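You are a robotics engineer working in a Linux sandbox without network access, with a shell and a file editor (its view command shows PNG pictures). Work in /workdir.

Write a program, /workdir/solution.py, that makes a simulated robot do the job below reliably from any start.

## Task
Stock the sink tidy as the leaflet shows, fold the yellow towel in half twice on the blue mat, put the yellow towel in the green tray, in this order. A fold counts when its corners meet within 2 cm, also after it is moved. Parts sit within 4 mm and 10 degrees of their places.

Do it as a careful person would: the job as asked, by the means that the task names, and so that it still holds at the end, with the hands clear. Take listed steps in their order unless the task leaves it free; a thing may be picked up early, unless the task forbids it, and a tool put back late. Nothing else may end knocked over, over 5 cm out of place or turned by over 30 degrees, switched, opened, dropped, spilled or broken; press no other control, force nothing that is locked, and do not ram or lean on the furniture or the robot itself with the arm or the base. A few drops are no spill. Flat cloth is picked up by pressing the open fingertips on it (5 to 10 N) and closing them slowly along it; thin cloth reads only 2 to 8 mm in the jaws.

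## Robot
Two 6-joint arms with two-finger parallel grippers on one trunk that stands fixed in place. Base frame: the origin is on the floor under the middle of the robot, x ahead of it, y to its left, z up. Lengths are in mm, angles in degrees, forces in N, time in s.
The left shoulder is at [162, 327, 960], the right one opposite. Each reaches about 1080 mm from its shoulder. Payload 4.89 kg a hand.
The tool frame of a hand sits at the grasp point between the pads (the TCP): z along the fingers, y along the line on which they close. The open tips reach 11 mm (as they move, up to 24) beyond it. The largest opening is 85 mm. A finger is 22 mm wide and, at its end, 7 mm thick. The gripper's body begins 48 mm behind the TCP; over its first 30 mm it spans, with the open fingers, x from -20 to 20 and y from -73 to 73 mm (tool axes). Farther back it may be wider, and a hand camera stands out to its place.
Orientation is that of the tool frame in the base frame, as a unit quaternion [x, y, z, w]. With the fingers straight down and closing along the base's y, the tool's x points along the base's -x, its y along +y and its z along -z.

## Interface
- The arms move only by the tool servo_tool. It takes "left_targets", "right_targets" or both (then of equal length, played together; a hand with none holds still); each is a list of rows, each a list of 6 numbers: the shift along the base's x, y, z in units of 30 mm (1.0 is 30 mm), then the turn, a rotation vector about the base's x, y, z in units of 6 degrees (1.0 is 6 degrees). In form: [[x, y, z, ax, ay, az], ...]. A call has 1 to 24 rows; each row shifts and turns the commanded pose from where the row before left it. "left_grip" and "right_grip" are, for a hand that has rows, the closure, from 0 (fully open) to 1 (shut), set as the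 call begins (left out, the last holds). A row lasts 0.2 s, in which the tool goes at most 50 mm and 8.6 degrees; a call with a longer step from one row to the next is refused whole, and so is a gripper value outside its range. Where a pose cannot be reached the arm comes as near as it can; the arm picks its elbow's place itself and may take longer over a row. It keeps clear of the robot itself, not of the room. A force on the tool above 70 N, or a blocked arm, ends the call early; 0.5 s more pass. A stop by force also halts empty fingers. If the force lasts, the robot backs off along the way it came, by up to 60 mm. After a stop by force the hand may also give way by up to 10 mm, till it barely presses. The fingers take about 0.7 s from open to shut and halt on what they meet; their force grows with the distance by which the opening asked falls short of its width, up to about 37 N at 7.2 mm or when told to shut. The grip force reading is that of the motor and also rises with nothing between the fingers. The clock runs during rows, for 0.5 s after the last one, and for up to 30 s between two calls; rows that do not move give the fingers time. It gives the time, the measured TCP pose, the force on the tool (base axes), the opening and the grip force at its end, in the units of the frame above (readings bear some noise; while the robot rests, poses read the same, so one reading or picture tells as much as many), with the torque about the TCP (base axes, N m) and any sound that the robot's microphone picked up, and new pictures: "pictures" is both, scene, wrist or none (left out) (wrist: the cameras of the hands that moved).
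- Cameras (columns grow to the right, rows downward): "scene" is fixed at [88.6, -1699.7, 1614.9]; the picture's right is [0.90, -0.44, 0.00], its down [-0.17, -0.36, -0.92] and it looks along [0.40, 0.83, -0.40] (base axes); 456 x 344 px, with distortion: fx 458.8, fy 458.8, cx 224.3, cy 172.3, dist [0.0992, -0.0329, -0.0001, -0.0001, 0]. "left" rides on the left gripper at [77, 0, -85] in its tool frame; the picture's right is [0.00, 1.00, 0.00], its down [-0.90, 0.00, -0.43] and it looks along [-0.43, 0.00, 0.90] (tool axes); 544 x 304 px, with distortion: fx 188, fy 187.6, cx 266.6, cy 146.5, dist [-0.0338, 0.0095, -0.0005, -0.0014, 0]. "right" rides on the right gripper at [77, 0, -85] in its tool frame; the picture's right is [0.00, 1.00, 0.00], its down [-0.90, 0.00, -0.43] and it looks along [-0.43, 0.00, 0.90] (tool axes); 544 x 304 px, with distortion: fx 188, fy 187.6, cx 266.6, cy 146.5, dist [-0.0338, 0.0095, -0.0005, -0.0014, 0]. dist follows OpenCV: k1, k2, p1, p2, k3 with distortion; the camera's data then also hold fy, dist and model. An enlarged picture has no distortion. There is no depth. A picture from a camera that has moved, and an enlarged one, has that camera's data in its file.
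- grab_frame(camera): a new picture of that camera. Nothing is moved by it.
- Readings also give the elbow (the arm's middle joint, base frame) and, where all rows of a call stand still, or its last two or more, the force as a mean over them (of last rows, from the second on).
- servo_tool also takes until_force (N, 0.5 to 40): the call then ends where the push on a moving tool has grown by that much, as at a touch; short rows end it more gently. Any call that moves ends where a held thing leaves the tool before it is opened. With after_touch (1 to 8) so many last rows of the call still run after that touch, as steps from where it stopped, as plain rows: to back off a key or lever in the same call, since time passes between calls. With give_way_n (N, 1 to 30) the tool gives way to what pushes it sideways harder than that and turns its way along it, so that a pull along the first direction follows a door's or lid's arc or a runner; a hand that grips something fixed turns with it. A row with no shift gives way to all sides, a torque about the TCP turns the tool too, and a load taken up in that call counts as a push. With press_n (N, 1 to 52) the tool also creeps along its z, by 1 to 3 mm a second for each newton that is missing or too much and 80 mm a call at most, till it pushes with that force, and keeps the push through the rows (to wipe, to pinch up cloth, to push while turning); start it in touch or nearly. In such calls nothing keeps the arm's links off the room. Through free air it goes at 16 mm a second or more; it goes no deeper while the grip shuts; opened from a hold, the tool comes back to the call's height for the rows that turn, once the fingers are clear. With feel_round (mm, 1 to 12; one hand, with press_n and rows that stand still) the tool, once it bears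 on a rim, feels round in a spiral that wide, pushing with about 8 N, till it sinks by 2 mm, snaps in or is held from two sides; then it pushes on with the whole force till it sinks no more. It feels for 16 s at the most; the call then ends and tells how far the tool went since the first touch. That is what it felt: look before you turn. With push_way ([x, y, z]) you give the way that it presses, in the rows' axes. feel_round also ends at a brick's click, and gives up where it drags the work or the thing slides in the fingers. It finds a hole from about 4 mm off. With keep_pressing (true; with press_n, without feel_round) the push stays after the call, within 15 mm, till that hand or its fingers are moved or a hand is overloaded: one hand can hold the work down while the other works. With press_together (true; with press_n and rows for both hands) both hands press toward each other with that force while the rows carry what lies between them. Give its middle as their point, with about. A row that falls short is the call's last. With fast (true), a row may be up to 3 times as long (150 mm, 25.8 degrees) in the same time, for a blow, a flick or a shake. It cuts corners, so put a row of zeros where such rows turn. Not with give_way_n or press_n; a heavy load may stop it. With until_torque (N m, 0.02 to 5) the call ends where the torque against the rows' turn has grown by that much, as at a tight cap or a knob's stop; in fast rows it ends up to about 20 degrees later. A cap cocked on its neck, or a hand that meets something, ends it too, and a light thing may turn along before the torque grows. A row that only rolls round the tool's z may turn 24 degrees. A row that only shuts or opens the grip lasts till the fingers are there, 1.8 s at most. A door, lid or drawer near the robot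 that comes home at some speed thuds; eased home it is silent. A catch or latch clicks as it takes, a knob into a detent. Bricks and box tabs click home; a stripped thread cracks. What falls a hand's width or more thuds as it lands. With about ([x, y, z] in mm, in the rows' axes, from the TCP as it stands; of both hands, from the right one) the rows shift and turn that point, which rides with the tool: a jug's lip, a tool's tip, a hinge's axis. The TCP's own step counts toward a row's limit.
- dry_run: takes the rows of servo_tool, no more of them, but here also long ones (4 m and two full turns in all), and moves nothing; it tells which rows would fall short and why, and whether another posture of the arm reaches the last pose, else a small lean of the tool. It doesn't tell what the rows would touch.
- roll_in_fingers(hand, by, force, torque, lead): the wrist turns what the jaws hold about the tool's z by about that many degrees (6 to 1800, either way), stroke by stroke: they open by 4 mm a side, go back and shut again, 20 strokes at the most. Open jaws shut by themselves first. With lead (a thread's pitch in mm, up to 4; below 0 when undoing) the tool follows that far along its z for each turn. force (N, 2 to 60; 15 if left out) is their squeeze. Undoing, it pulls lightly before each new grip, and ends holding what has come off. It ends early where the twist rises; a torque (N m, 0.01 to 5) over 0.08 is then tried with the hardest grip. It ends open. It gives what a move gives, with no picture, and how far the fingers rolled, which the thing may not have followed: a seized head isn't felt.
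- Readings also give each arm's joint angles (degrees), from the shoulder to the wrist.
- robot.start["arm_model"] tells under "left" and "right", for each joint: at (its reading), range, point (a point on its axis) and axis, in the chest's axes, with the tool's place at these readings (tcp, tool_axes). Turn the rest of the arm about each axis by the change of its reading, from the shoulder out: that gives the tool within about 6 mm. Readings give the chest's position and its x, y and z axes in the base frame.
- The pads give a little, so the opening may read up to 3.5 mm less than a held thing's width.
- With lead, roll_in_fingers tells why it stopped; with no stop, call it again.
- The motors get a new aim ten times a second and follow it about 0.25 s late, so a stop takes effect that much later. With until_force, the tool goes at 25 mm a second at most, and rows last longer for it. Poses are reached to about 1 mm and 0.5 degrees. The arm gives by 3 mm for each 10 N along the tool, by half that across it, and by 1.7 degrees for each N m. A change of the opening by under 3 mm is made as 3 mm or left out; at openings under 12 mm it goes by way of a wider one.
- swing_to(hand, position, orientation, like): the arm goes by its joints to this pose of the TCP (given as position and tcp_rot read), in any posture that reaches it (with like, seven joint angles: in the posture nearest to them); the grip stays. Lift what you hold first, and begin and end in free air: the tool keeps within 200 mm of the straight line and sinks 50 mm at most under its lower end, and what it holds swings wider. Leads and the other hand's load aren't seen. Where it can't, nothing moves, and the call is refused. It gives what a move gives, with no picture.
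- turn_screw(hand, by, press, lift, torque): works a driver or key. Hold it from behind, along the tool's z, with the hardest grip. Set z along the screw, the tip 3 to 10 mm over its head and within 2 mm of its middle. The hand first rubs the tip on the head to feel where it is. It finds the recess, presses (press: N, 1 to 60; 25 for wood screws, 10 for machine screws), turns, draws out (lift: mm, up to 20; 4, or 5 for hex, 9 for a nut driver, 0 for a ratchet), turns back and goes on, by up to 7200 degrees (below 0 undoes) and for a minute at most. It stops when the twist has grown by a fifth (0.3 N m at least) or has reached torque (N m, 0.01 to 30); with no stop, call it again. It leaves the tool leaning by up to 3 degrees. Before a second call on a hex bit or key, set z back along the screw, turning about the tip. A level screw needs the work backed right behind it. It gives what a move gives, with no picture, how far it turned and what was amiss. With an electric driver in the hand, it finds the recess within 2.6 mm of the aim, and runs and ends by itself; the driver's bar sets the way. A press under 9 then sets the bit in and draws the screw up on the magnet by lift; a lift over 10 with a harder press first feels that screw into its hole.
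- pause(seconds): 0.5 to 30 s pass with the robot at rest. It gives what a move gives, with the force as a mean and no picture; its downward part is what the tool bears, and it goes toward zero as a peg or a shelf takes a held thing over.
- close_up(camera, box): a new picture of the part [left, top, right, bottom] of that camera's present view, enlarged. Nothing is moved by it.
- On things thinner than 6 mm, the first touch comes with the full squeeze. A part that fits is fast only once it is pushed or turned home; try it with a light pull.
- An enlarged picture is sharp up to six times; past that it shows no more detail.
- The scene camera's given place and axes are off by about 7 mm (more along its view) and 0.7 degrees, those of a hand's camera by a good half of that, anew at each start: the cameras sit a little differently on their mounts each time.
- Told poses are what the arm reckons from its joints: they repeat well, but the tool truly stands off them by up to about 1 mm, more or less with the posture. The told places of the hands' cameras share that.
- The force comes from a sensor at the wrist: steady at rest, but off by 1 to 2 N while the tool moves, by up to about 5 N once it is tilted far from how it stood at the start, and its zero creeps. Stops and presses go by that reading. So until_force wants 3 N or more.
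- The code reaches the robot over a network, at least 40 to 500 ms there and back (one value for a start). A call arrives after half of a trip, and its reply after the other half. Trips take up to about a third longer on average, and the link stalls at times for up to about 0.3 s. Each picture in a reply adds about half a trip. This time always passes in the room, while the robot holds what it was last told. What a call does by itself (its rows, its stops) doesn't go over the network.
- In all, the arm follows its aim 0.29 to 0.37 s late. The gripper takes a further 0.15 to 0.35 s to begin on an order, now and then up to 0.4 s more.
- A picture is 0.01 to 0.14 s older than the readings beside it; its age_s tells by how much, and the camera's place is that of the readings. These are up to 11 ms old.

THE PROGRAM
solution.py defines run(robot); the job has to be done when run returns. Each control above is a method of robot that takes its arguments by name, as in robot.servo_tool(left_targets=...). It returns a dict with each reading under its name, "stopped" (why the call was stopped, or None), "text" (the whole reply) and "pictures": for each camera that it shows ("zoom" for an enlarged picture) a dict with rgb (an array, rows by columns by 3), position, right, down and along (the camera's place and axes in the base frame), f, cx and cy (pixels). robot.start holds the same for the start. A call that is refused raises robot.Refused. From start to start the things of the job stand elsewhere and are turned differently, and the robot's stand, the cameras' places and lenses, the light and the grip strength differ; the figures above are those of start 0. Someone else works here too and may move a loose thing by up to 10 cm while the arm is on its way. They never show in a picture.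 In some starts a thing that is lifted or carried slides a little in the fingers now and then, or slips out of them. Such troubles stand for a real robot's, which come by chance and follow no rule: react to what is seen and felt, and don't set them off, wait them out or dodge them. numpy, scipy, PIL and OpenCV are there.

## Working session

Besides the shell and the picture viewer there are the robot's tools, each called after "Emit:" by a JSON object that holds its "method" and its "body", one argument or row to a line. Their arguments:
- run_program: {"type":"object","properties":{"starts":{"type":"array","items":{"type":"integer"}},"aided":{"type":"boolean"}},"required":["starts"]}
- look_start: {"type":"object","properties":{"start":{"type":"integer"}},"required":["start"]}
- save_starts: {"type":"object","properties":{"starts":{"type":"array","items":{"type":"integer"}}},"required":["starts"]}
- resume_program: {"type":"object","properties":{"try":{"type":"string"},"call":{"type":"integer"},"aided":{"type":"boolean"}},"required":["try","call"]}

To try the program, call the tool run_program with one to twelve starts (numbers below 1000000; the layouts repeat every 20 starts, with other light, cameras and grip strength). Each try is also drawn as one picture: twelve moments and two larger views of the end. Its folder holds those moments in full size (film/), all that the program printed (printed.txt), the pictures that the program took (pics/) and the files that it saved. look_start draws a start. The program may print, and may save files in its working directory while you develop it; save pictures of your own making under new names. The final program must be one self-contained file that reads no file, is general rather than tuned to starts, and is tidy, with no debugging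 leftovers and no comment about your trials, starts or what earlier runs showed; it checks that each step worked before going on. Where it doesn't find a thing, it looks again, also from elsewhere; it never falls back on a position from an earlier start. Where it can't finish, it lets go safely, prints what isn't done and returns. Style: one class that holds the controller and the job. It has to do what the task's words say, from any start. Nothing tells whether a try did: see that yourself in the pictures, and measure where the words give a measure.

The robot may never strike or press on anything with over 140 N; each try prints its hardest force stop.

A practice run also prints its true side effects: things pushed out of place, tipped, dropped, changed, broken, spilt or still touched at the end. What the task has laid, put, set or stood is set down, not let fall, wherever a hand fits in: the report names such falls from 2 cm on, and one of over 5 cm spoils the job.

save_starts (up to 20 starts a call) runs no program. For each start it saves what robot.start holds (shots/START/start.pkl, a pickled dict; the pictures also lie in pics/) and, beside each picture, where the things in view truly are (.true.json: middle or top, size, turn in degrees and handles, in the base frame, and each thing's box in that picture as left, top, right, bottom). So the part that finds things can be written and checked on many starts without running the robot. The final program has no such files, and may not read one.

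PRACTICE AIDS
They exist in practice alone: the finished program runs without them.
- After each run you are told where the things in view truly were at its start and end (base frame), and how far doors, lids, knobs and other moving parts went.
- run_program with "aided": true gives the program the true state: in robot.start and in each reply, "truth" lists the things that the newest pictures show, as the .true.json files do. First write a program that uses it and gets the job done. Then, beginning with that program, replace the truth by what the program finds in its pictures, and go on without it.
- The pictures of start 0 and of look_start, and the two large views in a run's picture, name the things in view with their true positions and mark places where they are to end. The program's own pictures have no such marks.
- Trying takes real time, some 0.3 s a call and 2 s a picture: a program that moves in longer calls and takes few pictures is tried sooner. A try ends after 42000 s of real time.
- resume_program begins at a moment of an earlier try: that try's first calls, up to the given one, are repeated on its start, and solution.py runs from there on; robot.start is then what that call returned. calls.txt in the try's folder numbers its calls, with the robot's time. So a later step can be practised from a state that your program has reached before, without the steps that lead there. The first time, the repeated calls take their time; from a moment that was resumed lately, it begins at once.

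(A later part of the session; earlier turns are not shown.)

View /workdir/tmp/m.png

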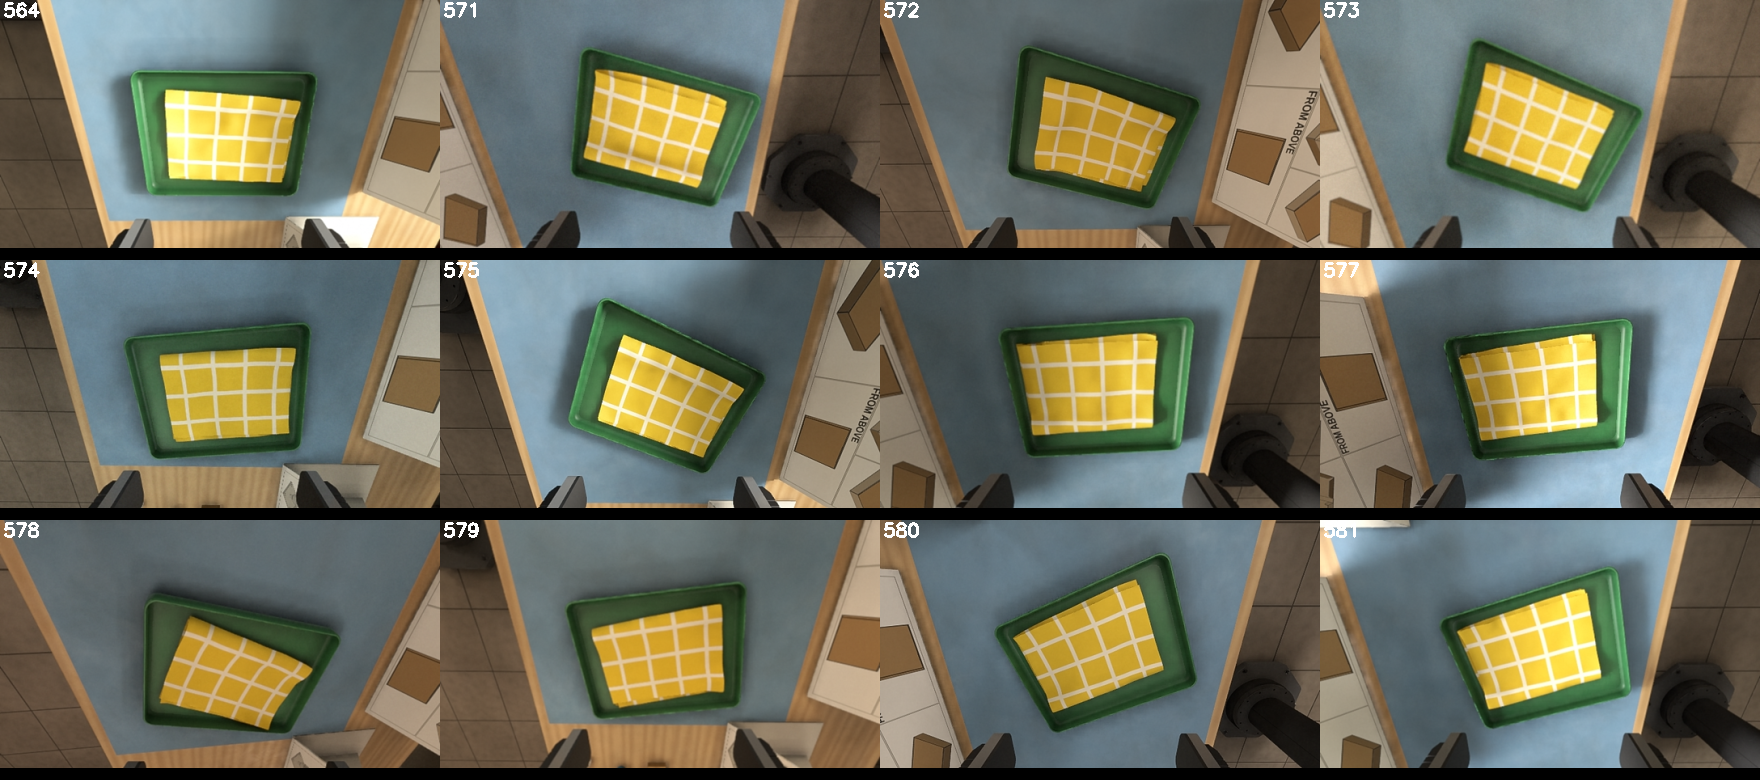

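View /workdir/runs/086_start572/film.png

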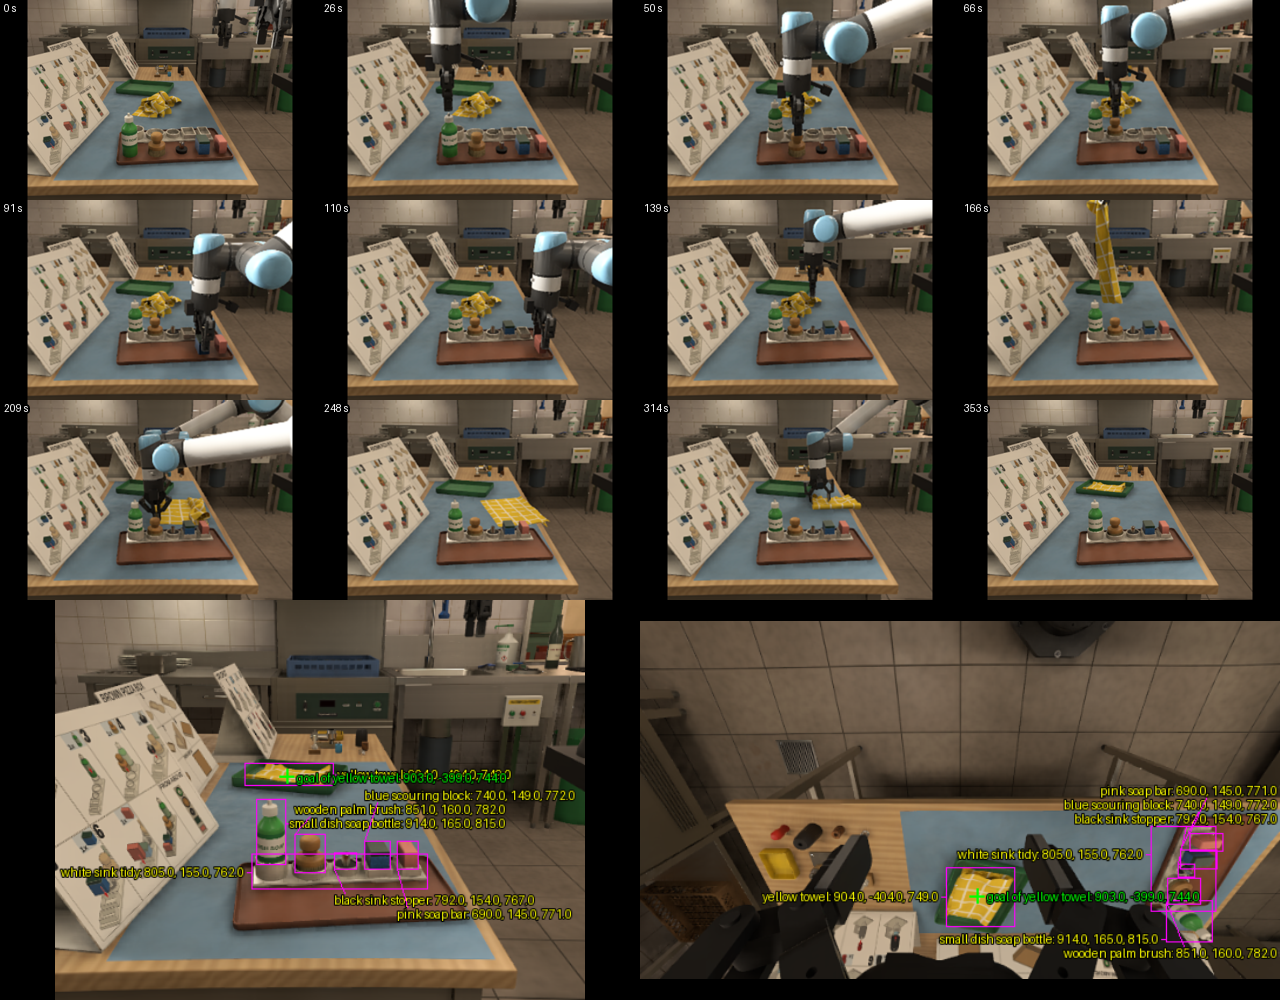

